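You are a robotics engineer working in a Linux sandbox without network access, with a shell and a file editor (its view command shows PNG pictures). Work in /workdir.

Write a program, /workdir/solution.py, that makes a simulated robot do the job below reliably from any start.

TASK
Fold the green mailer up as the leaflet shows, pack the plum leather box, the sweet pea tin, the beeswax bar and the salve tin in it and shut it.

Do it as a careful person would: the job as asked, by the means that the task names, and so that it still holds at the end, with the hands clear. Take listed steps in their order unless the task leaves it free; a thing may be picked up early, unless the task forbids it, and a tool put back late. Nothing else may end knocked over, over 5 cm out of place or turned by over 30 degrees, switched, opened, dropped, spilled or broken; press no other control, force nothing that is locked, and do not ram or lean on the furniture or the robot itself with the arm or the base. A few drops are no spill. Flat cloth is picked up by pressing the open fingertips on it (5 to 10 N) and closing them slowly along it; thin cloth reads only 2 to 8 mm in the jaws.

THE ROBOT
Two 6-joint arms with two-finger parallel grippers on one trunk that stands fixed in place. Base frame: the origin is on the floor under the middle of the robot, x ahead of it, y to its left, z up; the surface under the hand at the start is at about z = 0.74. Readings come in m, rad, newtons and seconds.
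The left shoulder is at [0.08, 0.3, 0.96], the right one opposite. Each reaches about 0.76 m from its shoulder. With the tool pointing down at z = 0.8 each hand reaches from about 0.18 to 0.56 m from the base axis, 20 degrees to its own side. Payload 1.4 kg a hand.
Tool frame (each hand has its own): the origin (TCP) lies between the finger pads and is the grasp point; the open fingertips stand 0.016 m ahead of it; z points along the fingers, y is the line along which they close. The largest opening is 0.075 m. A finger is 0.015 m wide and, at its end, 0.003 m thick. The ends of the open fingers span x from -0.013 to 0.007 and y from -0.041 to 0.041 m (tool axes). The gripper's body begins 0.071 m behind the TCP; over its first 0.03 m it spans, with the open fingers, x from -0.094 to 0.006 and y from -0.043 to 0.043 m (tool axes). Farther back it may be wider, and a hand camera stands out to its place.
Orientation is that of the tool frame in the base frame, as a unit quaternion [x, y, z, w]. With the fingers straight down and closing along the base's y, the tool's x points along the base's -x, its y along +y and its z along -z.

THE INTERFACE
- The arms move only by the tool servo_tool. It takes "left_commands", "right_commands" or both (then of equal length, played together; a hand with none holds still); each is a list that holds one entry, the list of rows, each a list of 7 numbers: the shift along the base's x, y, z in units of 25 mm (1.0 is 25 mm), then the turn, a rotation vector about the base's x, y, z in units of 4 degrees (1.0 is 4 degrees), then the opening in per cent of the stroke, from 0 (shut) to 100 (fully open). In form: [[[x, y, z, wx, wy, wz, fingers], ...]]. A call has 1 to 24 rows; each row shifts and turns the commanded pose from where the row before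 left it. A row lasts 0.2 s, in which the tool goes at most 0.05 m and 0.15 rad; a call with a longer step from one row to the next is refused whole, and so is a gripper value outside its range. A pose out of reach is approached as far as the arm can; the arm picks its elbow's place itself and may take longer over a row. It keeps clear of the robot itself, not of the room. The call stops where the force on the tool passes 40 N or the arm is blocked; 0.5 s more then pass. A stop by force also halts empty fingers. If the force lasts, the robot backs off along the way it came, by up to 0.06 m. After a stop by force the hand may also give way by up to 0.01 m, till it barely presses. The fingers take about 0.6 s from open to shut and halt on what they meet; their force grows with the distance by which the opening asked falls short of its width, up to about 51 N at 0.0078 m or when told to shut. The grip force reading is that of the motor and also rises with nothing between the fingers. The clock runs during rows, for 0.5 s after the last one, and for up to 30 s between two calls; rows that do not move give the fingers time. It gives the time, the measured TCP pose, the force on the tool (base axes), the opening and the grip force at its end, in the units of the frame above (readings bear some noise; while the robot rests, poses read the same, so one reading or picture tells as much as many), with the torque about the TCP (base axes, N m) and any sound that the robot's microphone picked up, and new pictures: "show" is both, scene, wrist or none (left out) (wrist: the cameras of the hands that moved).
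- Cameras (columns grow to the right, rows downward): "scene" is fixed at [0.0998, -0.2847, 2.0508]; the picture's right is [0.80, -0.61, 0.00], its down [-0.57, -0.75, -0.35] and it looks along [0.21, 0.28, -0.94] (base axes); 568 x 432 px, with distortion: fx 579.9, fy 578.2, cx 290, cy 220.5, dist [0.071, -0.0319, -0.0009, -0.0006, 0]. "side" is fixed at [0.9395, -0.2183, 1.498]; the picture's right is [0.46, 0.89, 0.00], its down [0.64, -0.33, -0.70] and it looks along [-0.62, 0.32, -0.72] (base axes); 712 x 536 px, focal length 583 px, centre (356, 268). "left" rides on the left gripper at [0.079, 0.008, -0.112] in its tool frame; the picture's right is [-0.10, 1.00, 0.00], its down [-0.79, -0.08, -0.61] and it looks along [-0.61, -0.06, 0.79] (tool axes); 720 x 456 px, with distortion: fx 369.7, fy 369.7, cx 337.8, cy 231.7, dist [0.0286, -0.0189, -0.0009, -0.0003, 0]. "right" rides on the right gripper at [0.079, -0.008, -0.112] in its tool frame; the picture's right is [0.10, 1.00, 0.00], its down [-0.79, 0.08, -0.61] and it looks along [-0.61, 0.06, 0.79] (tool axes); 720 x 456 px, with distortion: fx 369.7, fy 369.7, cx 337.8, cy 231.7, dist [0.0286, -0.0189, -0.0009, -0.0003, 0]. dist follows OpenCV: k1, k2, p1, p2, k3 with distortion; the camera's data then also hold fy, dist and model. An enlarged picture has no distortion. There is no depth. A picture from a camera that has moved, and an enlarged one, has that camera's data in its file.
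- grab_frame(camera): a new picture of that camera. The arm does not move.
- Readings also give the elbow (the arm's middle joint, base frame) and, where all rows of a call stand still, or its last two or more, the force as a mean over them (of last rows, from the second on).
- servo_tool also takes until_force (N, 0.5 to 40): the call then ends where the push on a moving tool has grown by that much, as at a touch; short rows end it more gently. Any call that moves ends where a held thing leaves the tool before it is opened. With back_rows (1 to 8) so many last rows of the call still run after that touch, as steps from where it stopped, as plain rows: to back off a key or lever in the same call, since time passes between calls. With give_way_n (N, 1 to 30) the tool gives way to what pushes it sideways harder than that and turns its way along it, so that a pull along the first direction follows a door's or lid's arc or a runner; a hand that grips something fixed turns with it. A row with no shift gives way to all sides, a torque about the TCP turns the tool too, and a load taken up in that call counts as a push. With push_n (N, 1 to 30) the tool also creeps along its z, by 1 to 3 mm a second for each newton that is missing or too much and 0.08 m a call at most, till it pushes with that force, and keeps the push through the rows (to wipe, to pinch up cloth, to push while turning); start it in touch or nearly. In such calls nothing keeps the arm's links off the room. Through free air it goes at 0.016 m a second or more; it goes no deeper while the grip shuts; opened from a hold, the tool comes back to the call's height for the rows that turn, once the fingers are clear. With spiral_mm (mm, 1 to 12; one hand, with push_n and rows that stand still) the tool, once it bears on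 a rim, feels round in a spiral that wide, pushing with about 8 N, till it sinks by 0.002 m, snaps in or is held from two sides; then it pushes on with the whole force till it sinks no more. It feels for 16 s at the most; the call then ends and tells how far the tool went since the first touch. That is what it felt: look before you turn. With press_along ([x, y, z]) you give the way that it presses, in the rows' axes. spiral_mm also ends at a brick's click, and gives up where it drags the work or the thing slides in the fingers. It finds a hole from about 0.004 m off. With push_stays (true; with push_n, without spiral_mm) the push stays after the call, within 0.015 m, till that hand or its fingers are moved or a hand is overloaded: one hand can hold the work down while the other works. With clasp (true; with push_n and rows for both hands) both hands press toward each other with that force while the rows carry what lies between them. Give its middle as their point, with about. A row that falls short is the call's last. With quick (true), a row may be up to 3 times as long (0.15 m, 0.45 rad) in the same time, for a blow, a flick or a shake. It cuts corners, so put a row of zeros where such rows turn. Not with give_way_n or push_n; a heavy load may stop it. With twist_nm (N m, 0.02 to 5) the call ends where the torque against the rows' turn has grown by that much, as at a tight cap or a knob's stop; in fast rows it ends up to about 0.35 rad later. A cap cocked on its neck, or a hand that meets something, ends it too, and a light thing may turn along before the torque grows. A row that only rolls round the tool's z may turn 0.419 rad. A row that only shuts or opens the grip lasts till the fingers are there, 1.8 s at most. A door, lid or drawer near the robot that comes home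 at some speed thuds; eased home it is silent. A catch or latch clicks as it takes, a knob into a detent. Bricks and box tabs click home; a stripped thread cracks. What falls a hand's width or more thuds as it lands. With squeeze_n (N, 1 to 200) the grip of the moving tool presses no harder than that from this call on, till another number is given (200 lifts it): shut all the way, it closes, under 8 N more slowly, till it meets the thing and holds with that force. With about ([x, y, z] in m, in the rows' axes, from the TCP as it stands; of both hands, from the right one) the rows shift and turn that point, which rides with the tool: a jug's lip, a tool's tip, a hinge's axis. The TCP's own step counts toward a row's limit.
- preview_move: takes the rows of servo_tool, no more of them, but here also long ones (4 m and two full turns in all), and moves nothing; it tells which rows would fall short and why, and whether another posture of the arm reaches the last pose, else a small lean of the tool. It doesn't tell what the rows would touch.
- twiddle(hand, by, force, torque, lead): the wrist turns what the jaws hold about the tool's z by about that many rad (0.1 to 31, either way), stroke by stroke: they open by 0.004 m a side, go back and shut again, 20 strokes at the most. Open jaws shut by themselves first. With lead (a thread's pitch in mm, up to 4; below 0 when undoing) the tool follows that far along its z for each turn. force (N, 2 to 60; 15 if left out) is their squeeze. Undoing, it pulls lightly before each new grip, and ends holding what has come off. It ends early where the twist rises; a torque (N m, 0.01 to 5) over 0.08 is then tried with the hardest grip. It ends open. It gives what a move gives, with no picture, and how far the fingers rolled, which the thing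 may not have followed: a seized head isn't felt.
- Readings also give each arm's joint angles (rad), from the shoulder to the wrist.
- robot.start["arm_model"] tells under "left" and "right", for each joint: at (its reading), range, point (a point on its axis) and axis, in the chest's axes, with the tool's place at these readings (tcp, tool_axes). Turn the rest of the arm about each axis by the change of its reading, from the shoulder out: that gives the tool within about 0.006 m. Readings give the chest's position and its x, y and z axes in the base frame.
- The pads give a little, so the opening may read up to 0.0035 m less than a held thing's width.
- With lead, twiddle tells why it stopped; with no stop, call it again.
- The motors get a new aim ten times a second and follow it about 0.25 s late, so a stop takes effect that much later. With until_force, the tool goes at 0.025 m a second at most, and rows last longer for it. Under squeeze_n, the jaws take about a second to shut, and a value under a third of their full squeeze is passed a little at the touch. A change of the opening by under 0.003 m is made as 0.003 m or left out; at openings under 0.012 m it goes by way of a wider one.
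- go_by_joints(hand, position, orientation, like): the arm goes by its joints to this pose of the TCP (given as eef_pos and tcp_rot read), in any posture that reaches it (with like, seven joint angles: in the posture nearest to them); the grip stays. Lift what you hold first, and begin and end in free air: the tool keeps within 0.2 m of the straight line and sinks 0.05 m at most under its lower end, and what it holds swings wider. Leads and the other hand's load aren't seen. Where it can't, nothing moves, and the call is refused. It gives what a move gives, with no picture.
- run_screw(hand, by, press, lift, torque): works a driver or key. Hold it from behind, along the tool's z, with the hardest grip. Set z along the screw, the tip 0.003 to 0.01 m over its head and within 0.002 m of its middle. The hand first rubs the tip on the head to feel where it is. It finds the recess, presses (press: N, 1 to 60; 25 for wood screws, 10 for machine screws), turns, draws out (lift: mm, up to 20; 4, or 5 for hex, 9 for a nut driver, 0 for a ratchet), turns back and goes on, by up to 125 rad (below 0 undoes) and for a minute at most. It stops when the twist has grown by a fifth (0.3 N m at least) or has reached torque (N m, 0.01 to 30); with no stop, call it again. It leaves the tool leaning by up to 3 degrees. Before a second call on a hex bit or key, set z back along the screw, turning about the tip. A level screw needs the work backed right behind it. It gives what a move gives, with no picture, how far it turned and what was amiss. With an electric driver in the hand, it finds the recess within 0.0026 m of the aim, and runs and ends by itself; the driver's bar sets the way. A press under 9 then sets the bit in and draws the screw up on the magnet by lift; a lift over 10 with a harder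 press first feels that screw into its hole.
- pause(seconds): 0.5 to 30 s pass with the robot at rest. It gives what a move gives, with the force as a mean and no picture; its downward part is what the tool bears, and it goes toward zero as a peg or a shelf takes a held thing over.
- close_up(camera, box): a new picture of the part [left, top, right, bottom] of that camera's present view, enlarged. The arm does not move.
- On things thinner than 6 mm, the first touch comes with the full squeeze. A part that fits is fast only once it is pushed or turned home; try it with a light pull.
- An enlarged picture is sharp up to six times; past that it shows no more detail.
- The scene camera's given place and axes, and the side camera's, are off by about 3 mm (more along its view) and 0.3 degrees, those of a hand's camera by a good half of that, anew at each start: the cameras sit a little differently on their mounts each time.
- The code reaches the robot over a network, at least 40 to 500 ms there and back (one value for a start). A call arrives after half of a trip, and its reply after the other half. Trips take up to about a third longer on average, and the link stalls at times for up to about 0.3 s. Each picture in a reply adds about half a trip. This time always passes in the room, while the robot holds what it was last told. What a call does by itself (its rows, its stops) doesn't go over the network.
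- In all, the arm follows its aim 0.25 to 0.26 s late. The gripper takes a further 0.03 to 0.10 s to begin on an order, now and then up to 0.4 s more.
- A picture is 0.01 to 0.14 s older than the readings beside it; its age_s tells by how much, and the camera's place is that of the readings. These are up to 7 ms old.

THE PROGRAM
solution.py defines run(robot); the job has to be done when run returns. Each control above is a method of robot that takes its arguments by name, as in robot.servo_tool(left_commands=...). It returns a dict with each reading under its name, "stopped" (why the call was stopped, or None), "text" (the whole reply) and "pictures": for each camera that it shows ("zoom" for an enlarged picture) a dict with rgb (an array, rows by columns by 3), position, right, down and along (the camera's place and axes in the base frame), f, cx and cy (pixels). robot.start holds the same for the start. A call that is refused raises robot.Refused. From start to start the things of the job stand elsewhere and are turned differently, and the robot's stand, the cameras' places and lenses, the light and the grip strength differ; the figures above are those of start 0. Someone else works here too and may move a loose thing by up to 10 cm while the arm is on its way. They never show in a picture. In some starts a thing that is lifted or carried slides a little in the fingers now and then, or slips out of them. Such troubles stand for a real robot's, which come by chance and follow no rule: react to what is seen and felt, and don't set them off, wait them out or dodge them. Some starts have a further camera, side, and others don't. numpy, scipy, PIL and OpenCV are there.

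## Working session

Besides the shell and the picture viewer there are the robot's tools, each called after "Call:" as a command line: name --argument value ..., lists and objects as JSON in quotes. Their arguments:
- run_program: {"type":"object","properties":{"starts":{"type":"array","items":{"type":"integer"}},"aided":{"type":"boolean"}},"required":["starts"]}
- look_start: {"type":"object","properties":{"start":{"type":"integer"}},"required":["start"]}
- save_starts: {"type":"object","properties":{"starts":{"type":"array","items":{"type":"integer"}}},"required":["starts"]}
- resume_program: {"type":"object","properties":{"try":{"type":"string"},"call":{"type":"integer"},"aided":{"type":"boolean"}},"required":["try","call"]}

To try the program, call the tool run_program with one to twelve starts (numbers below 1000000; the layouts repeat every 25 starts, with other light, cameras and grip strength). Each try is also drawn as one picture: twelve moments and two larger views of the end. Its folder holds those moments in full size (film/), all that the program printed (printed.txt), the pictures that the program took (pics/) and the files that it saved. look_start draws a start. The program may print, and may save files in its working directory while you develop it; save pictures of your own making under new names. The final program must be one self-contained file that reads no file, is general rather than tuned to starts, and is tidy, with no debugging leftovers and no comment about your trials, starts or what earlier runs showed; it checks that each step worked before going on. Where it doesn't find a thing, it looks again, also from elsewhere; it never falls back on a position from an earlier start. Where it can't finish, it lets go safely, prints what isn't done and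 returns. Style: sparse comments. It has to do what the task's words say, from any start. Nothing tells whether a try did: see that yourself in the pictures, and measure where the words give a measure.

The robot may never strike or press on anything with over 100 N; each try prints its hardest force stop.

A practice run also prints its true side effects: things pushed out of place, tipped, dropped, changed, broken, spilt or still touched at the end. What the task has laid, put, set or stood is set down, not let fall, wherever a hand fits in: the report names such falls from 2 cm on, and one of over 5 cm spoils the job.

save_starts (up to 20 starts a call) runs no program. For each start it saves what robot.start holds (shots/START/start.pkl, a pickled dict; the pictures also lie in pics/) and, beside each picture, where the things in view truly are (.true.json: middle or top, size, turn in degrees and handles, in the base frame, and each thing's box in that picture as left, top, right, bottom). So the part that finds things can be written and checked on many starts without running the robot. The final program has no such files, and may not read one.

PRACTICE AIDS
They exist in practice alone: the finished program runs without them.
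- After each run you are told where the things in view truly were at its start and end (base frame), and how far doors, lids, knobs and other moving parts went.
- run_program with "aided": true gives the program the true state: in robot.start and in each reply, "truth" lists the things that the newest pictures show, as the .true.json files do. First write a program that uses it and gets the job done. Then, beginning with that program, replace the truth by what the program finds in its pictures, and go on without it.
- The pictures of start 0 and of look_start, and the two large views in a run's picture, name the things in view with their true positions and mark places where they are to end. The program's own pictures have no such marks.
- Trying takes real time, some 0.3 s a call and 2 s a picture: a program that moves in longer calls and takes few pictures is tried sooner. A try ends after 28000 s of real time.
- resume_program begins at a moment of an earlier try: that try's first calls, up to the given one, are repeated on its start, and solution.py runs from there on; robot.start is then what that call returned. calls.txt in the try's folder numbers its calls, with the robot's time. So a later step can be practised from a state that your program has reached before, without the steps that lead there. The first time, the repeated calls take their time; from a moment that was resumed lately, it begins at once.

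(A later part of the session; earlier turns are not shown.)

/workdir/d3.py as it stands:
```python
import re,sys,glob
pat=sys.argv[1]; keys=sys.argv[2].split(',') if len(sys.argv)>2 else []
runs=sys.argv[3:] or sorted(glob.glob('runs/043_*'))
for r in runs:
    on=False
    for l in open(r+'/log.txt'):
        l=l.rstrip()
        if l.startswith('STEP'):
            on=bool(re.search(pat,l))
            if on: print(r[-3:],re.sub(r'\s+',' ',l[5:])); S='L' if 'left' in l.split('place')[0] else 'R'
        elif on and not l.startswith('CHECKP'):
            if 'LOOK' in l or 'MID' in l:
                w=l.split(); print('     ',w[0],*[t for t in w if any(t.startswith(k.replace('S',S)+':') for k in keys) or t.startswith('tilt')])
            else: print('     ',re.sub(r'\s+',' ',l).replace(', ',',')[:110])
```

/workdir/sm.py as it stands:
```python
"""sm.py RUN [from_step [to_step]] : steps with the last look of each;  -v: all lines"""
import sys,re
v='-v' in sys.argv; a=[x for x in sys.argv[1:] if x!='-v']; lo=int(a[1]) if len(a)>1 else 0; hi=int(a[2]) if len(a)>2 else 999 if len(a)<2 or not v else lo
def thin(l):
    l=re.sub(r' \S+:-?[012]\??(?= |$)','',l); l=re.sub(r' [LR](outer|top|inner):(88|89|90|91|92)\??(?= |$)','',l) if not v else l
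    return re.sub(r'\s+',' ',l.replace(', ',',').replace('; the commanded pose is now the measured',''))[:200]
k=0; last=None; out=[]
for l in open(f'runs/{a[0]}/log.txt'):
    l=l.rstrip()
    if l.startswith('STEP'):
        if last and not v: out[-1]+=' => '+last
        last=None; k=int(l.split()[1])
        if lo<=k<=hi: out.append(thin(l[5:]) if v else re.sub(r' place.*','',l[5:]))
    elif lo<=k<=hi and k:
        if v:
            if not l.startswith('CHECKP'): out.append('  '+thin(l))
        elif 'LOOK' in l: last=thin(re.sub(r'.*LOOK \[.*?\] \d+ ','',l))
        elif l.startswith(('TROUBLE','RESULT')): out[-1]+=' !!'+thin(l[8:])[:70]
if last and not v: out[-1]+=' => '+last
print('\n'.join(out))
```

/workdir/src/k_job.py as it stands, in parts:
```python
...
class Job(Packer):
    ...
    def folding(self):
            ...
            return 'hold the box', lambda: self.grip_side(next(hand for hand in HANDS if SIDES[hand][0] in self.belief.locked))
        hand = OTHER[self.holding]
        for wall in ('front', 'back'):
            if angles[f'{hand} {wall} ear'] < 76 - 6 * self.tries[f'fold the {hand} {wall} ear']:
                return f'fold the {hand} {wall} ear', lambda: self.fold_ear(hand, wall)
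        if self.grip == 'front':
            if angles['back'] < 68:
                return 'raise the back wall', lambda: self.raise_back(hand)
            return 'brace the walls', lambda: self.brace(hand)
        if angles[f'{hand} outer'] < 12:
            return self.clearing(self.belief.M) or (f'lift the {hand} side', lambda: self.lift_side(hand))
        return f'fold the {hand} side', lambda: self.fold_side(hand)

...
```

```bash
cd /workdir; python3 d3.py "brace the walls" Sbe,Sfe,back,front runs/048_* | grep -vE "spot|force" | sed -E 's/\s+/ /g; s/place \[[^]]*\]//; s/ F\[[^]]*\]//; s/^ [0-9]+ [0-9]+s//' | tr '\n' '|' | sed -E 's/\|([0-9]{3} [0-9]+ brace)/\n\1/g' | sed -E 's/ [RL](be|fe):[-0-9?()]+//g; s/brace the walls//; s/LOOK/L/g; s/back:/b/g; s/front:/f/g' | cut -c1-420
```

```text
104 11  1  left front| bridge right 43 (45,0,0)| r [29,-87,122] e[11,-18,15] g67| r [17,-69,106] e[0,0,-1] g67| L b76 f87| r [15,-69,82] e[-2,-1,-3] g67| r [1,-69,72] e[1,0,1] g66| MID b86(76) f87| l [-70,62,38] e[-2,0,-3] g2| l [-69,62,39] e[-2,0,-2] g26| l [-71,73,85] e[-1,-2,1] g26| L b86 f87| r [0,-68,71] e[2,0,0] g61| L b88 f89
106 9  1  right front| bridge left 1 (45,-0.01,10)| l [24,73,104] e[0,0,-2] g67| L b76 f86| l [24,74,82] e[0,0,-3] g67| l [2,71,71] e[-3,-2,1] g66| MID b90(76) f86| r [-68,-63,38] e[0,-2,-3] g3| r [-68,-61,40] e[1,-1,-1] g26| r [-72,-78,82] e[-1,0,1] g26| L b92 f84| l [0,72,70] e[-7,-1,0] g67| L b92 f84| l [0,72,70] e[-10,-1,0] g67| L b92 f84
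109 16  1  left front| bridge right 16 (50,-0.01,-10)| r [27,-72,106] e[2,1,-3] g67| L b75 f85| r [25,-73,83] e[1,0,-4] g67| r [22,-73,81] e[-3,0,-6] g67| r [29,-72,88] e[5,0,1] g67| r [9,-71,77] e[4,1,4] g66| MID b83(75) f86| l [-72,62,38] e[7,9,-3] g2| l [-82,54,39] e[-3,1,-2] g27| l [-80,65,85] e[0,0,1] g27| L b83 f85| r [7,-72,74] e[4,1,2] g57| L b88 f88
109 23  2  right front| bridge left 53 (50,0.012,-10)| l [11,109,116] e[-4,46,3] g67| l [12,62,112] e[-2,0,-2] g67| L b72 f88| l [13,62,89] e[-2,0,-2] g67| l [-9,63,76] e[0,1,0] g66| MID b87(71) f88| r [-68,-63,38] e[-2,-2,-3] g2| r [-68,-64,38] e[-2,-3,-3] g26| r [-65,-74,83] e[3,-1,-1] g26| L b87 f88
110 10  1  left front| bridge right 0 (45,-0.01,-10)| r [19,-75,102] e[-2,-1,-4] g66| L b78 f86| r [19,-75,81] e[-2,-2,-3] g66| r [22,-74,83] e[1,-1,0] g66| r [5,-71,72] e[0,2,2] g66| MID b87(78) f86| l [-69,65,40] e[1,4,-1] g3| l [-70,64,40] e[0,3,-1] g27| l [-73,72,84] e[-1,0,0] g27| L b88 f86| r [4,-72,70] e[-1,1,1] g62| L b90 f87
110 17  2  right front| bridge left 113 (50,0,-10)| TROUBLE NoPlan('no hand can get at the ears')| L b75 f87
110 19  3  right front| bridge left 68 (50,0.012,-10)| l [8,75,117] e[-5,11,4] g67| l [12,66,111] e[-1,3,-2] g67| L b74 f85| l [9,66,87] e[-3,2,-4] g67| l [12,65,89] e[-1,2,-2] g67| l [-16,65,75] e[-7,2,-1] g66| MID b89(73) f85| r [-69,-61,40] e[3,1,-1] g2| r [-69,-60,42] e[3,1,1] g26| r [-75,-74,84] e[-1,0,0] g26| L b92 f82| l [-17,65,75] e[-12,2,-2] g63| L b92 f85| l [-18,66,74] e[-16,2,-2] g63| L b92 f85
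110 25  4  left front| bridge right 176 (40,0.012,0)| TROUBLE NoPlan('no hand can get at the ears')| L b74 f86
110 27  5  left front| bridge right 75 (40,0.012,0)| r [1,-61,112] e[-20,-4,9] g67| r [21,-57,103] e[0,-1,-2] g67| L b73 f83| r [19,-58,81] e[-2,-1,-1] g67| r [3,-56,70] e[3,0,2] g66| MID b83(73) f83| l [-72,64,41] e[5,1,0] g3| l [-77,65,41] e[0,1,0] g27| l [-80,78,86] e[-1,2,2] g27| L b84 f82| r [2,-57,67] e[2,-1,-1] g56| L b89 f86
118 9  1  right front| bridge left 0 (45,-0.01,10)| l [23,75,105] e[-2,0,-1] g67| L b75 f86| l [23,74,83] e[-2,0,-2] g67| l [-1,72,72] e[-5,-3,2] g66| MID b90(75) f86| r [-69,-48,38] e[2,-3,-3] g2| r [-70,-48,38] e[1,-3,-3] g26| r [-73,-53,86] e[0,-2,1] g26| L b90 f86
118 13  2  right front| bridge left 0 (45,-0.01,10)| l [14,78,110] e[-16,2,4] g67| l [26,74,105] e[-4,-1,-2] g67| L b71 f88| l [28,74,85] e[-2,-1,0] g67| l [-2,72,71] e[-7,-3,1] g66| MID b91(71) f88| r [-68,-62,40] e[-1,-2,-1] g3| r [-68,-62,40] e[-1,-3,-1] g26| r [-69,-71,84] e[0,1,0] g26| L b92 f87| l [-3,72,72] e[-9,-3,2] g69| L b92 f84| l [-3,72,72] e[-12,-3,1] g69| L b92 f84
121 11  1  left front| bridge right 28 (45,0,0)| r [16,-70,106] e[-1,-1,-1] g24| r [16,-70,106] e[-1,-1,0] g67| L b76 f86| r [15,-70,83] e[-2,-1,-2] g67| r [-6,-68,71] e[-5,1,0] g66| MID b89(77) f86| l [-70,64,38] e[-1,4,-3] g2| l [-70,64,38] e[-1,4,-3] g26| l [-72,73,84] e[-1,0,0] g26| L b92 f84| r [-9,-70,70] e[-12,-2,-1] g67| L b92 f83| r [-8,-71,69] e[-15,-2,-2] g64| L b92 f86
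121 19  2  right front| bridge left 30 (45,0,0)| l [-49,60,174] e[-65,-9,67] g67| l [13,69,102] e[-3,0,-4] g67| L b77 f88| l [13,70,81] e[-4,0,-3] g67| l [14,69,82] e[-2,0,-3] g67| l [-2,68,74] e[-2,-1,3] g66| MID b90(77) f88| r [-68,-64,39] e[-3,-3,-1] g2| r [-68,-63,40] e[-2,-2,-1] g26| r [-67,-72,86] e[0,1,2] g26| L b90 f88
121 24  3  right front| bridge left 1 (45,-0.01,10)| l [26,75,102] e[-1,1,-5] g67| l [28,74,105] e[1,0,-2] g67| L b73 f87| l [24,74,81] e[-3,0,-4] g67| l [25,74,82] e[-2,0,-3] g67| l [4,73,73] e[-1,-1,3] g66| MID b88(73) f87| r [-68,-63,40] e[-3,-3,-1] g2| r [-68,-62,41] e[-2,-2,0] g26| r [-67,-72,85] e[0,0,1] g26| L b89 f87
125 9  1  right front| bridge left 0 (45,-0.01,10)| l [24,73,104] e[-1,0,-2] g67| L b74 f86| l [24,73,82] e[-1,0,-3] g67| l [8,71,73] e[3,-2,3] g66| MID b87(74) f86| r [-69,-64,38] e[2,-3,-3] g2| r [-71,-62,38] e[0,-2,-2] g26| r [-74,-73,84] e[0,0,0] g26| L b87 f86| l [8,70,72] e[2,-2,2] g62| L b89 f87
125 16  2  right front| bridge left 0 (45,-0.01,10)| l [5,75,108] e[-24,0,2] g67| l [29,74,103] e[0,0,-3] g67| L b71 f86| l [28,75,81] e[-1,1,-4] g67| l [29,74,83] e[0,0,-2] g67| l [4,70,72] e[-1,-4,2] g66| MID b88(71) f86| r [-69,-63,39] e[-2,-1,-2] g2| r [-68,-62,39] e[-1,-1,-2] g26| r [-71,-74,86] e[-1,0,1] g26| L b88 f86| l [4,71,72] e[-1,-3,2] g63| L b91 f87| l [3,71,72] e[-4,-2,2] g65| L b91 f84
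125 20  3  right front| bridge left 0 (45,-0.01,10)| l [-1,76,108] e[-29,1,2] g67| l [27,74,103] e[-2,0,-4] g67| L b71 f87| l [28,73,81] e[-2,0,-3] g67| l [7,72,73] e[2,-2,2] g66| MID b86(71) f87| r [-69,-63,39] e[-2,-2,-2] g2| r [-69,-63,39] e[-2,-1,-1] g26| r [-69,-74,85] e[0,0,1] g26| L b86 f87| l [5,72,72] e[1,-1,1] g62| L b89 f88
126 11  1  right front| bridge left 39 (45,0,0)| l [20,88,126] e[4,20,19] g0| l [14,68,104] e[-2,-1,-3] g67| L b78 f87| l [13,68,82] e[-2,-1,-3] g67| l [-2,68,72] e[-1,-1,1] g66| MID b87(78) f87| r [-68,-48,39] e[1,-2,-2] g2| r [-68,-47,39] e[0,-1,-2] g26| r [-73,-59,84] e[-2,-1,0] g26| L b87 f87
133 11  1  left front| bridge right 39 (45,0,0)| r [22,-70,108] e[0,0,1] g67| L b73 f87| r [20,-70,83] e[-2,-1,-3] g67| r [-5,-67,72] e[-4,2,1] g66| MID b88(72) f87| l [-71,61,39] e[-1,2,-2] g2| l [-69,60,44] e[0,1,3] g26| l [-72,72,85] e[0,0,1] g26| L b89 f86| r [-7,-68,72] e[-7,2,1] g66| L b91 f84| r [-7,-68,71] e[-10,1,0] g63| L b92 f86|
```

```bash
cd /workdir; for s in 145 148 149 109; do echo == $s; python3 sm.py 048_start$s 1 9 | cut -c1-190; grep -E "^   (grip|hoist)" runs/048_start$s/log.txt | head -14 | tr '\n' ';' | sed -E 's/\s+/ /g'; echo; done
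```

```text
== 145
1 find the mailer 1 => 15s dM [-1.1,-1.9] -0.0
2 start the back wall 1 => 91s dM [0.7,-2.8] -0.4 Lbe:18 back:25
3 fold the back wall 1 => 126s dM [-0.8,-2.9] 0.2 Rbe:-6 back:74
4 start the front wall 1 => 177s dM [-0.5,-2.4] -0.5 Rbe:-6 Rfe:25 back:72 front:39
5 stand the front wall up 1 !!NoPlan('no hand can get at the front wall') => 183s dM [-0.3,-2.4] 0.2 Rbe:-6 Rfe:24 back:72 front:18
6 fold the back wall 2 => 209s dM [-0.6,-2.5] -0.1 Rbe:-7 Rfe:24 back:144?(79) front:18?
7 start the front wall 2 => 234s dM [-0.7,-2.4] 0.3 Rbe:-7 Rfe:24 Rtop:0(2) back:78 front:40
8 stand the front wall up 2 !!NoPlan('no hand can get at the front wall') => 240s dM [-0.2,-2.8] 0.2 Linner:1(-1) Ltop:1(3) Rbe:-7 Rfe:24 Rtop:0(2) back:77 front:19
9 start the front wall 3 !!Failure('the ear did not rise') => 269s dM [-0.4,-3.1] 0.2 Lfe:3 Ltop:1(4) Rbe:-7 Rfe:24 Rtop:0(4) back:77 front:7
 hoist left back 69 7 (1, 8); hoist right back 69 10000 (1, 0); hoist right back 65 10000 (1, 0); hoist right back 55 10000 (1, 0); hoist right back 45 10000 (1, 0); hoist left back 69 6 (1, 8); hoist right front 55 492 (1, -8); hoist right front 48 100 (1, 32); hoist right front 41 0 (1, 24); hoist left front 55 5 (1, 48); hoist right front 55 503 (1, -8); hoist right front 48 107 (1, 32); hoist right front 41 0 (1, 24); grip left 104 0;
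== 148
1 find the mailer 1 => 20s dM [1.3,-2.6] -0.3
2 move the beeswax bar aside 1
3 start the back wall 1 => 111s dM [-1.3,-2.0] 0.4 Lbe:19 back:26
4 fold the back wall 1 => 150s dM [-0.3,-2.3] 0.1 Lbe:-3 Rbe:-8 back:77
5 start the front wall 1 => 206s dM [-0.6,-2.5] -0.0 Lbe:-3 Lfe:26 Rbe:-8? back:75 front:47
6 stand the front wall up 1 !!NoPlan('no hand can get at the front wall') => 216s dM [-0.8,-2.6] 0.1 Lbe:-3 Lfe:26 Rbe:-8? back:75 front:23
7 start the front wall 2 => 235s dM [-1.0,-2.4] -0.2 Lbe:-3 Lfe:24 Rbe:-8? back:74 front:48
8 stand the front wall up 2 !!NoPlan('no hand can get at the front wall') => 245s dM [-1.2,-2.5] -0.2 Lbe:-3 Lfe:24 Rbe:-8? Rinner:-0(-2) Rtop:0?(3) back:74 front:24
9 start the front wall 3 => 266s dM [-1.2,-2.8] -0.4 Lbe:-3 Lfe:22 Ltop:1(3) Rbe:-8? Rinner:-0(-3) Rtop:0?(4) back:73 front:47
 hoist left back 69 8 (1, 0); hoist left back 69 8 (1, 0); hoist left front 55 210 (-1, 24); hoist left front 48 2 (-1, 16); hoist right front 55 139 (1, 32); hoist right front 48 82 (1, 32); hoist right front 41 82 (1, 32); hoist left front 55 210 (-1, 24); hoist left front 48 2 (-1, 16); grip right 141 4; hoist left front 55 215 (-1, 24); hoist left front 48 4 (-1, 16); hoist right front 55 18 (1, 24); grip right 216 2;
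== 149
1 find the mailer 1 => 17s dM [3.5,2.7] 0.0
2 start the back wall 1 => 74s dM [2.8,1.4] 0.2 Lbe:18 back:25
3 fold the back wall 1 => 105s dM [2.8,0.2] -0.2 Rbe:-5 back:73
4 start the front wall 1 => 147s dM [2.2,0.6] -0.0 Lfe:17 Rbe:-5? back:70 front:41
5 stand the front wall up 1 !!NoPlan('no hand can get at the front wall') => 153s dM [2.2,-0.4] 0.1 Lfe:17 Rbe:-5? back:70 front:18
6 fold the back wall 2 => 179s dM [3.0,0.3] -0.1 Lfe:17? Rbe:-6 back:79 front:18?
7 start the front wall 2 => 200s dM [1.9,-0.4] -0.3 Lfe:15 Rbe:-6? back:75 front:38
8 stand the front wall up 2 !!NoPlan('no hand can get at the front wall') => 207s dM [1.9,-0.5] -0.3 Lfe:15 Ltop:1(3) Rbe:-6? back:75 front:18
9 start the front wall 3 !!Failure('the ear did not rise') => 233s dM [2.4,-0.3] 0.0 Lfe:15 Ltop:1(3) Rbe:-6? back:75 front:15
 hoist left back 69 8 (1, 0); hoist left back 69 8 (1, 0); hoist left front 55 484 (-1, 16); hoist left front 48 59 (-1, 24); hoist left front 41 0 (-1, 16); hoist right front 55 0 (-1, 48); hoist left front 55 479 (-1, 16); hoist left front 48 59 (-1, 24); hoist left front 41 0 (-1, 16); grip right 463 0; hoist left front 55 403 (1, -8); hoist left front 48 117 (-1, 32); hoist left front 41 0 (-1, 16); hoist right front 55 10 (-1, 48);
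== 109
1 find the mailer 1 => 17s dM [3.5,-2.6] -0.2
2 start the back wall 1 => 74s dM [2.6,-2.2] -0.2 Rbe:16 back:25
3 fold the back wall 1 => 108s dM [2.8,-2.8] -0.2 Rbe:18 back:19
4 start the back wall 2 => 136s dM [3.1,-2.7] 0.0 Rbe:15 back:26
5 fold the back wall 2 => 177s dM [2.6,-2.9] -0.0 Rbe:15 back:19
6 start the back wall 3 !!Failure('the ear did not rise') => 204s dM [2.4,-2.7] -0.1 Rbe:15 Rtop:0(2) back:12
7 start the back wall 4 !!Failure('the ear did not rise') => 227s dM [2.2,-2.8] -0.1 tilt5 Lbe:8 Lfe:0?(4) Ltop:1(6) Rbe:15 Rtop:0(3) back:5(0) front:0?(12)
8 start the back wall 5 => 252s dM [2.1,-2.3] 0.1 Lbe:8? Linner:1(-1) Ltop:1?(4) Rbe:14 Rinner:0(-2) Rtop:1(3) back:27
9 fold the back wall 3 => 286s dM [2.1,-2.6] 0.4 Lbe:-5 Ltop:0(3) Rinner:0?(-2) Rtop:1?(3) back:74
 hoist right back 69 8 (-1, 0); hoist right back 69 8 (-1, 0); hoist right back 69 8 (-1, 0); hoist right back 69 8 (-1, 0); hoist left back 69 7 (1, 8); hoist right back 69 8 (-1, 0); hoist left back 69 6 (1, 8); hoist right back 69 10 (-1, 0); hoist left back 69 7 (1, 8); hoist right front 55 133 (1, 24); hoist right front 48 0 (1, 16); hoist left front 55 9 (1, 48); hoist right front 55 133 (1, 24); hoist right front 48 0 (1, 16);
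```

```bash
cd /workdir; python3 d3.py "fold the back wall" back,lid,Rwing,Lwing runs/048_* | grep -E "^[0-9]{3} |MID|plan|steer" | sed -E 's/\s+/ /g; s/place \[ ?([-0-9.]+) ([-0-9.]+) ([-0-9.]+) ?\]/\1 \2/' | tr '\n' '|' | sed -E 's/\|([0-9]{3} [0-9]+ fold)/\n\1/g; s/fold the back wall//' | cut -c1-260; echo; python3 sm.py 048_start109 3 3 -v | cut -c1-170
```

```text
104 3  1 0.386 -0.008 None None| plan left 78 0 53.6 [ -22. -194. 18.]| plan right 92 0 53.6 [-22. 194. 18.]| steer left 114.61278868282112| plan right 73 0 53.6 [-22. 194. 18.]| MID Lwing:2(-0) back:17(24)
104 5 fold the back wall 2 0.388 -0.008 None None| plan left 69 0 53.6 [ -22. -194. 18.]| plan right 87 0 53.6 [-22. 194. 18.]| plan left 87 0 53.6 [ -22. -194. 18.]| plan right 38 0 53.6 [-22. 194. 18.]| MID Lwing:1 Rwing:1 back:145(26) lid:4(-1)
106 3 fold the back wall 1 0.389 0.071 None None| plan left 33 0 53.6 [ -22. -194. 18.]| plan right 45 0 53.6 [-22. 194. 18.]| plan left 65 0 53.6 [ -22. -194. 18.]| plan right 25 0 53.6 [-22. 194. 18.]| MID Lwing:1(-0) back:144(25) lid:5(0)
109 3 fold the back wall 1 0.388 -0.01 None None| plan left 12 0 53.6 [ -22. -194. 18.]| MID Lwing:1 back:19(24)
109 5 fold the back wall 2 0.39 -0.009 None None| plan left 11 0 53.6 [ -22. -194. 18.]| plan right 70 0 53.6 [-22. 194. 18.]| plan left 34 0 53.6 [ -22. -194. 18.]| plan right 86 0 53.6 [-22. 194. 18.]| MID Lwing:2 back:18(26) lid:-1
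109 9 fold the back wall 3 0.388 -0.009 None None| plan left 8 0 53.6 [ -22. -194. 18.]| plan right 28 0 53.6 [-22. 194. 18.]| MID Lwing:1 Rwing:1(-0) back:145(27)
110 3 fold the back wall 1 0.396 -0.091 None None| plan left 7 0 53.6 [ -22. -194. 18.]| MID Lwing:1(-0) back:146(25)
118 3 fold the back wall 1 0.391 0.032 None None| plan left 64 0 53.6 [ -22. -194. 18.]| plan right 7 0 53.6 [-22. 194. 18.]| MID Rwing:1 back:145(25)
121 3 fold the back wall 1 0.386 -0.011 None None| plan left 6 0 53.6 [ -22. -194. 18.]| MID Lwing:1 back:17(27)
121 5 fold the back wall 2 0.388 -0.009 None None| plan left 9 0 53.6 [ -22. -194. 18.]| plan right 7 0 53.6 [-22. 194. 18.]| MID Rwing:1(-0) back:145(27) lid:-1
125 3 fold the back wall 1 0.385 0.091 None None| plan left 38 0 53.6 [ -22. -194. 18.]| plan right 85 0 53.6 [-22. 194. 18.]| plan left 44 0 53.6 [ -22. -194. 18.]| plan right 31 0 53.6 [-22. 194. 18.]| MID Lwing:1 back:144(25) lid:6(0)
126 4 fold the back wall 1 0.386 0.01 None None| steer left 101.05667216688954| plan right 78 0 53.6 [-22. 194. 18.]| plan left 46 0 53.6 [ -22. -194. 18.]| plan right 85 0 53.6 [-22. 194. 18.]| MID Lwing:1 back:141(25) lid:2(-0)
126 5 fold the back wall 2 0.382 0.011 right None| plan left 2 0 40.9 [ -22. -194. 18.]| MID Lwing:1 back:143(71) lid:1
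133 4 fold the back wall 1 0.388 -0.029 None None| plan left 12 0 53.6 [ -22. -194. 18.]| MID back:20(24)
133 5 fold the back wall 2 0.388 -0.029 right None| plan left 40 0 49.7 [ -22. -194. 18.]| plan right 52 0 53.6 [-22. 194. 18.]| steer left 146.34406739259717| plan right 92 0 53.6 [-22. 194. 18.]| MID Lwing:1 Rwing:1 back:142(20) lid:2(-1)
145 3 fold the back wall 1 0.388 -0.013 None None| plan left 15 0 53.6 [ -22. -194. 18.]| MID Lwing:1(-0) back:143(24) lid:2(-0)
145 6 fold the back wall 2 0.387 -0.013 None None| plan left 0 0 44.2 [ -22. -194. 18.]| MID Lwing:1 back:144(72) lid:1
148 4 fold the back wall 1 0.384 0.052 None None| plan left 14 0 53.6 [ -22. -194. 18.]| MID Lwing:1 back:145(25) lid:4(-1)
148 15 fold the back wall 2 0.38 0.053 None None| plan left 0 2 42.4 [ -22. -194. 18.]| MID Lwing:1 back:146(72)| MID Lwing:1 back:146?(82) lid:1
149 3 fold the back wall 1 0.375 0.03 None None| plan left 19 0 53.6 [ -22. -194. 18.]| MID Lwing:1(-0) back:144(25)
149 6 fold the back wall 2 0.371 0.033 None None| plan left 1 6 46.9 [ -22. -194. 18.]| MID Lwing:1 back:144(70)|

3 fold the back wall 1 place [ 0.388 -0.01 2.197] None None
   plan left 12 0 53.6 [ -22. -194. 18.]
  46 87s l [175,167,56] e[-15,-4,17] F[-7,-2,1] g0 r [-26,-189,28] e[-3,4,-5] F[-5,0,2] g72
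  47 89s l [188,171,37] e[-1,1,-3] F[-9,-2,3] g0 r [-27,-192,31] e[-2,0,-2] F[-5,0,1] g72
  48 90s r [-26,-192,9] e[-1,0,-3] F[0,0,2] g72
  49 93s r [-27,-190,5] e[-2,2,2] F[-1,0,22] g69
   LOOK [119,109] 50 93s dM [2.8,-2.2] -0.0 Rbe:16 back:25?
  51 96s l [198,113,34] e[1,1,-3] F[-2,1,2] g0
  52 101s l [13,75,40] e[-6,6,8] F[-6,2,1] g0
  53 103s l [13,83,10] e[-7,12,-21] F[6,-1,17] g0
   MID 54 103s dM [2.8,-2.2] -0.0 Rbe:18 back:19(24)
  55 108s l [136,123,121] e[1,1,-1] F[8,2,-2] g0
   LOOK [869,771] 59 108s dM [2.8,-2.8] -0.2 Rbe:18 back:19
```

```bash
cd /workdir; python3 d3.py "st(art|and) the front wall" front runs/048_* | grep -E "^[0-9]{3} |grip|hoist" | sed -E 's/\s+/ /g; s/place \[ ?([-0-9.]+) ([-0-9.]+) ([-0-9.]+) ?\]/\1 \2 \3/' | tr '\n' '|' | sed -E 's/\|([0-9]{3} [0-9]+ start)/\n\1/g; s/(start|stand) the front wall( up)?//g; s/hoist //g; s/ front//g; s/None//g' | awk '!s[$1]++' | cut -c1-330
```

```text
104 6  1 0.386 -0.009 0.957 left | right 55 25 (-1,48)| left 55 153 (-1,32)| left 48 0 (-1,24)| right 55 23 (-1,48)|104 7  1 0.385 -0.01 0.114 right ear| grip left 0 4
106 4  1 0.387 0.071 1.264 right | left 55 152 (-1,24)| left 48 0 (-1,16)| right 55 98 (-1,48)| right 48 59 (-1,48)| right 41 29 (-1,48)| left 55 155 (-1,24)| left 48 0 (-1,16)|106 5  1 0.382 0.072 0.675 left ear| grip right 44 5
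109 10  1 0.387 -0.01 2.61 left | right 55 133 (1,24)| right 48 0 (1,16)| left 55 9 (1,48)| right 55 133 (1,24)| right 48 0 (1,16)|109 11  1 0.39 -0.009 1.818 right ear| grip left 0 4
110 5  1 0.393 -0.089 -0.934  | right 55 130 (1,32)| right 48 0 (1,16)| left 55 216 (1,48)| left 48 216 (1,48)| left 41 216 (1,48)| right 55 137 (1,32)| right 48 0 (1,16)|110 6  1 0.391 -0.09 -0.613 right ear| grip left 0 4
118 4  1 0.391 0.032 -2.076 left | left 55 318 (-1,32)| left 48 21 (-1,24)| left 41 0 (-1,16)| right 55 3 (-1,48)| left 55 330 (-1,32)| left 48 24 (-1,24)| left 41 0 (-1,16)|118 5  1 0.388 0.031 -2.689 left ear| grip right 23 0|118 12  2 0.397 0.031 -4.301  | grip left 0 4| grip right 0 4
121 6  1 0.386 -0.01 1.235 left | right 55 0 (-1,48)| right 55 0 (-1,48)|121 7  1 0.387 -0.012 0.269 right ear| grip left 0 4|121 16  2 0.406 -0.022 -5.781  | grip left 0 4| grip right 0 4
125 4  1 0.384 0.091 1.881 right | left 55 36 (-1,24)| left 48 0 (-1,16)| right 55 177 (-1,48)| right 48 177 (-1,48)| right 41 177 (-1,48)| left 55 34 (-1,24)| left 48 0 (-1,16)|125 5  1 0.388 0.091 2.971 left ear| grip right 0 4
126 6  1 0.381 0.011 -1.517 right | left 55 272 (-1,32)| left 48 13 (-1,24)| left 41 0 (-1,16)| right 55 13 (1,24)| left 55 270 (-1,32)| left 48 13 (-1,24)| left 41 0 (-1,16)|126 7  1 0.382 0.014 -0.004 left ear| grip right 19 1
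133 6  1 0.387 -0.029 0.549 left | right 55 189 (1,32)| right 48 2 (1,24)| left 55 7 (1,48)| right 55 209 (1,32)| right 48 3 (1,24)|133 7  1 0.389 -0.032 -1.049 right ear| grip left 0 4
145 4  1 0.388 -0.013 3.766 right | right 55 492 (1,-8)| right 48 100 (1,32)| right 41 0 (1,24)| left 55 5 (1,48)| right 55 503 (1,-8)| right 48 107 (1,32)| right 41 0 (1,24)|145 5  1 0.386 -0.013 3.545 right ear| grip left 104 0
148 5  1 0.383 0.052 -0.142 right | left 55 210 (-1,24)| left 48 2 (-1,16)| right 55 139 (1,32)| right 48 82 (1,32)| right 41 82 (1,32)| left 55 210 (-1,24)| left 48 2 (-1,16)|148 6  1 0.38 0.053 -0.974 left ear| grip right 141 4
149 4  1 0.373 0.031 -4.768 right | left 55 484 (-1,16)| left 48 59 (-1,24)| left 41 0 (-1,16)| right 55 0 (-1,48)| left 55 479 (-1,16)| left 48 59 (-1,24)| left 41 0 (-1,16)|149 5  1 0.371 0.033 -4.976 left ear| grip right 463 0
```

```bash
cd /workdir; for r in "145 3" "104 3" "121 3" "133 4" "110 3"; do set -- $r; python3 sm.py 048_start$1 $2 $2 -v | grep -vE "plan|steer" | sed -E 's/ r \[.*//' | cut -c1-110 | head -9; done; ls runs/048_start109/film; sed -n 44,56p runs/048_start109/calls.txt | cut -c1-100
```

```text
3 fold the back wall 1 place [ 0.388 -0.013 3.444] None None
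  72 104s l [109,157,77] e[-81,-15,39] F[-6,-2,1] g0
  73 107s l [188,170,38] e[-2,0,-3] F[-8,-1,2] g0
  74 108s
  75 111s
   LOOK [124,108] 76 111s dM [0.9,-2.7] -0.4 Lbe:18 back:25?
  77 114s l [197,112,36] e[2,0,-3] F[-7,0,2] g0
  78 119s l [16,71,60] e[-4,2,29] F[-6,3,7] g0
  79 121s l [16,70,44] e[-4,1,13] F[5,2,25] g0
3 fold the back wall 1 place [ 0.386 -0.008 2.512] None None
  47 102s l [175,166,52] e[-15,-4,15] F[-7,-2,2] g0
  48 104s l [188,169,35] e[-2,-1,-5] F[-7,-3,3] g0
  49 106s
  50 109s
   LOOK [105,93] 51 109s dM [-1.5,-5.9] -0.6 Rbe:16 back:24?
  52 112s l [200,115,26] e[0,3,-4] F[-7,2,3] g0
  53 118s l [10,76,28] e[-10,6,-3] F[-5,2,2] g0
  54 119s l [16,84,11] e[-5,13,-20] F[3,2,17] g0
3 fold the back wall 1 place [ 0.386 -0.011 2.681] None None
  46 94s l [171,173,59] e[-18,3,15] F[-8,-2,2] g0
  47 96s l [187,171,41] e[-1,1,-3] F[-9,-3,2] g0
  48 97s
  49 100s
   LOOK [115,102] 50 100s dM [4.1,-4.1] 0.2 Rbe:16 back:26?
  51 104s l [197,114,45] e[2,2,2] F[6,2,-2] g0
  52 109s l [15,75,41] e[-5,5,10] F[-7,2,1] g0
  53 111s l [15,81,12] e[-5,10,-19] F[2,1,18] g0
4 fold the back wall 1 place [ 0.388 -0.029 0.808] None None
  56 106s l [178,171,52] e[-12,0,14] F[-9,-1,1] g0
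  57 107s l [192,170,36] e[1,0,-3] F[-9,-2,2] g0
  58 108s
  59 111s
   LOOK [123,112] 60 111s dM [1.5,-0.9] 0.2 Rbe:19 back:25?
  61 114s l [197,114,32] e[0,3,-6] F[-2,1,1] g0
  62 119s l [14,76,42] e[-6,7,10] F[-7,3,1] g0
  63 121s l [16,84,10] e[-5,13,-21] F[4,-1,16] g0
3 fold the back wall 1 place [ 0.396 -0.091 -1.3 ] None None
  56 108s l [168,127,126] e[-22,-45,89] F[-10,1,0] g0
  57 111s l [190,174,32] e[0,4,-8] F[-3,-1,1] g0
  58 113s
  59 116s
   LOOK [118,101] 60 116s dM [1.8,1.2] 0.4 Lbe:17 back:25
  61 119s l [197,113,37] e[1,1,-2] F[-3,2,2] g0
  62 125s l [14,69,60] e[-6,1,28] F[-5,4,10] g0
  63 126s l [10,70,47] e[-9,0,16] F[0,2,24] g0
00_0s.png
01_32s.png
02_56s.png
03_87s.png
04_118s.png
05_165s.png
06_208s.png
07_266s.png
08_335s.png
09_416s.png
10_532s.png
11_634s.png
44 75.0 s grab_frame
45 75.2 s grab_frame
46 87.3 s servo_tool
47 89.1 s servo_tool
48 90.3 s servo_tool
49 93.0 s servo_tool
50 93.1 s grab_frame
51 95.7 s servo_tool
52 101.1 s servo_tool
53 102.6 s servo_tool
54 102.7 s close_up
55 107.6 s servo_tool
56 107.7 s close_up
```

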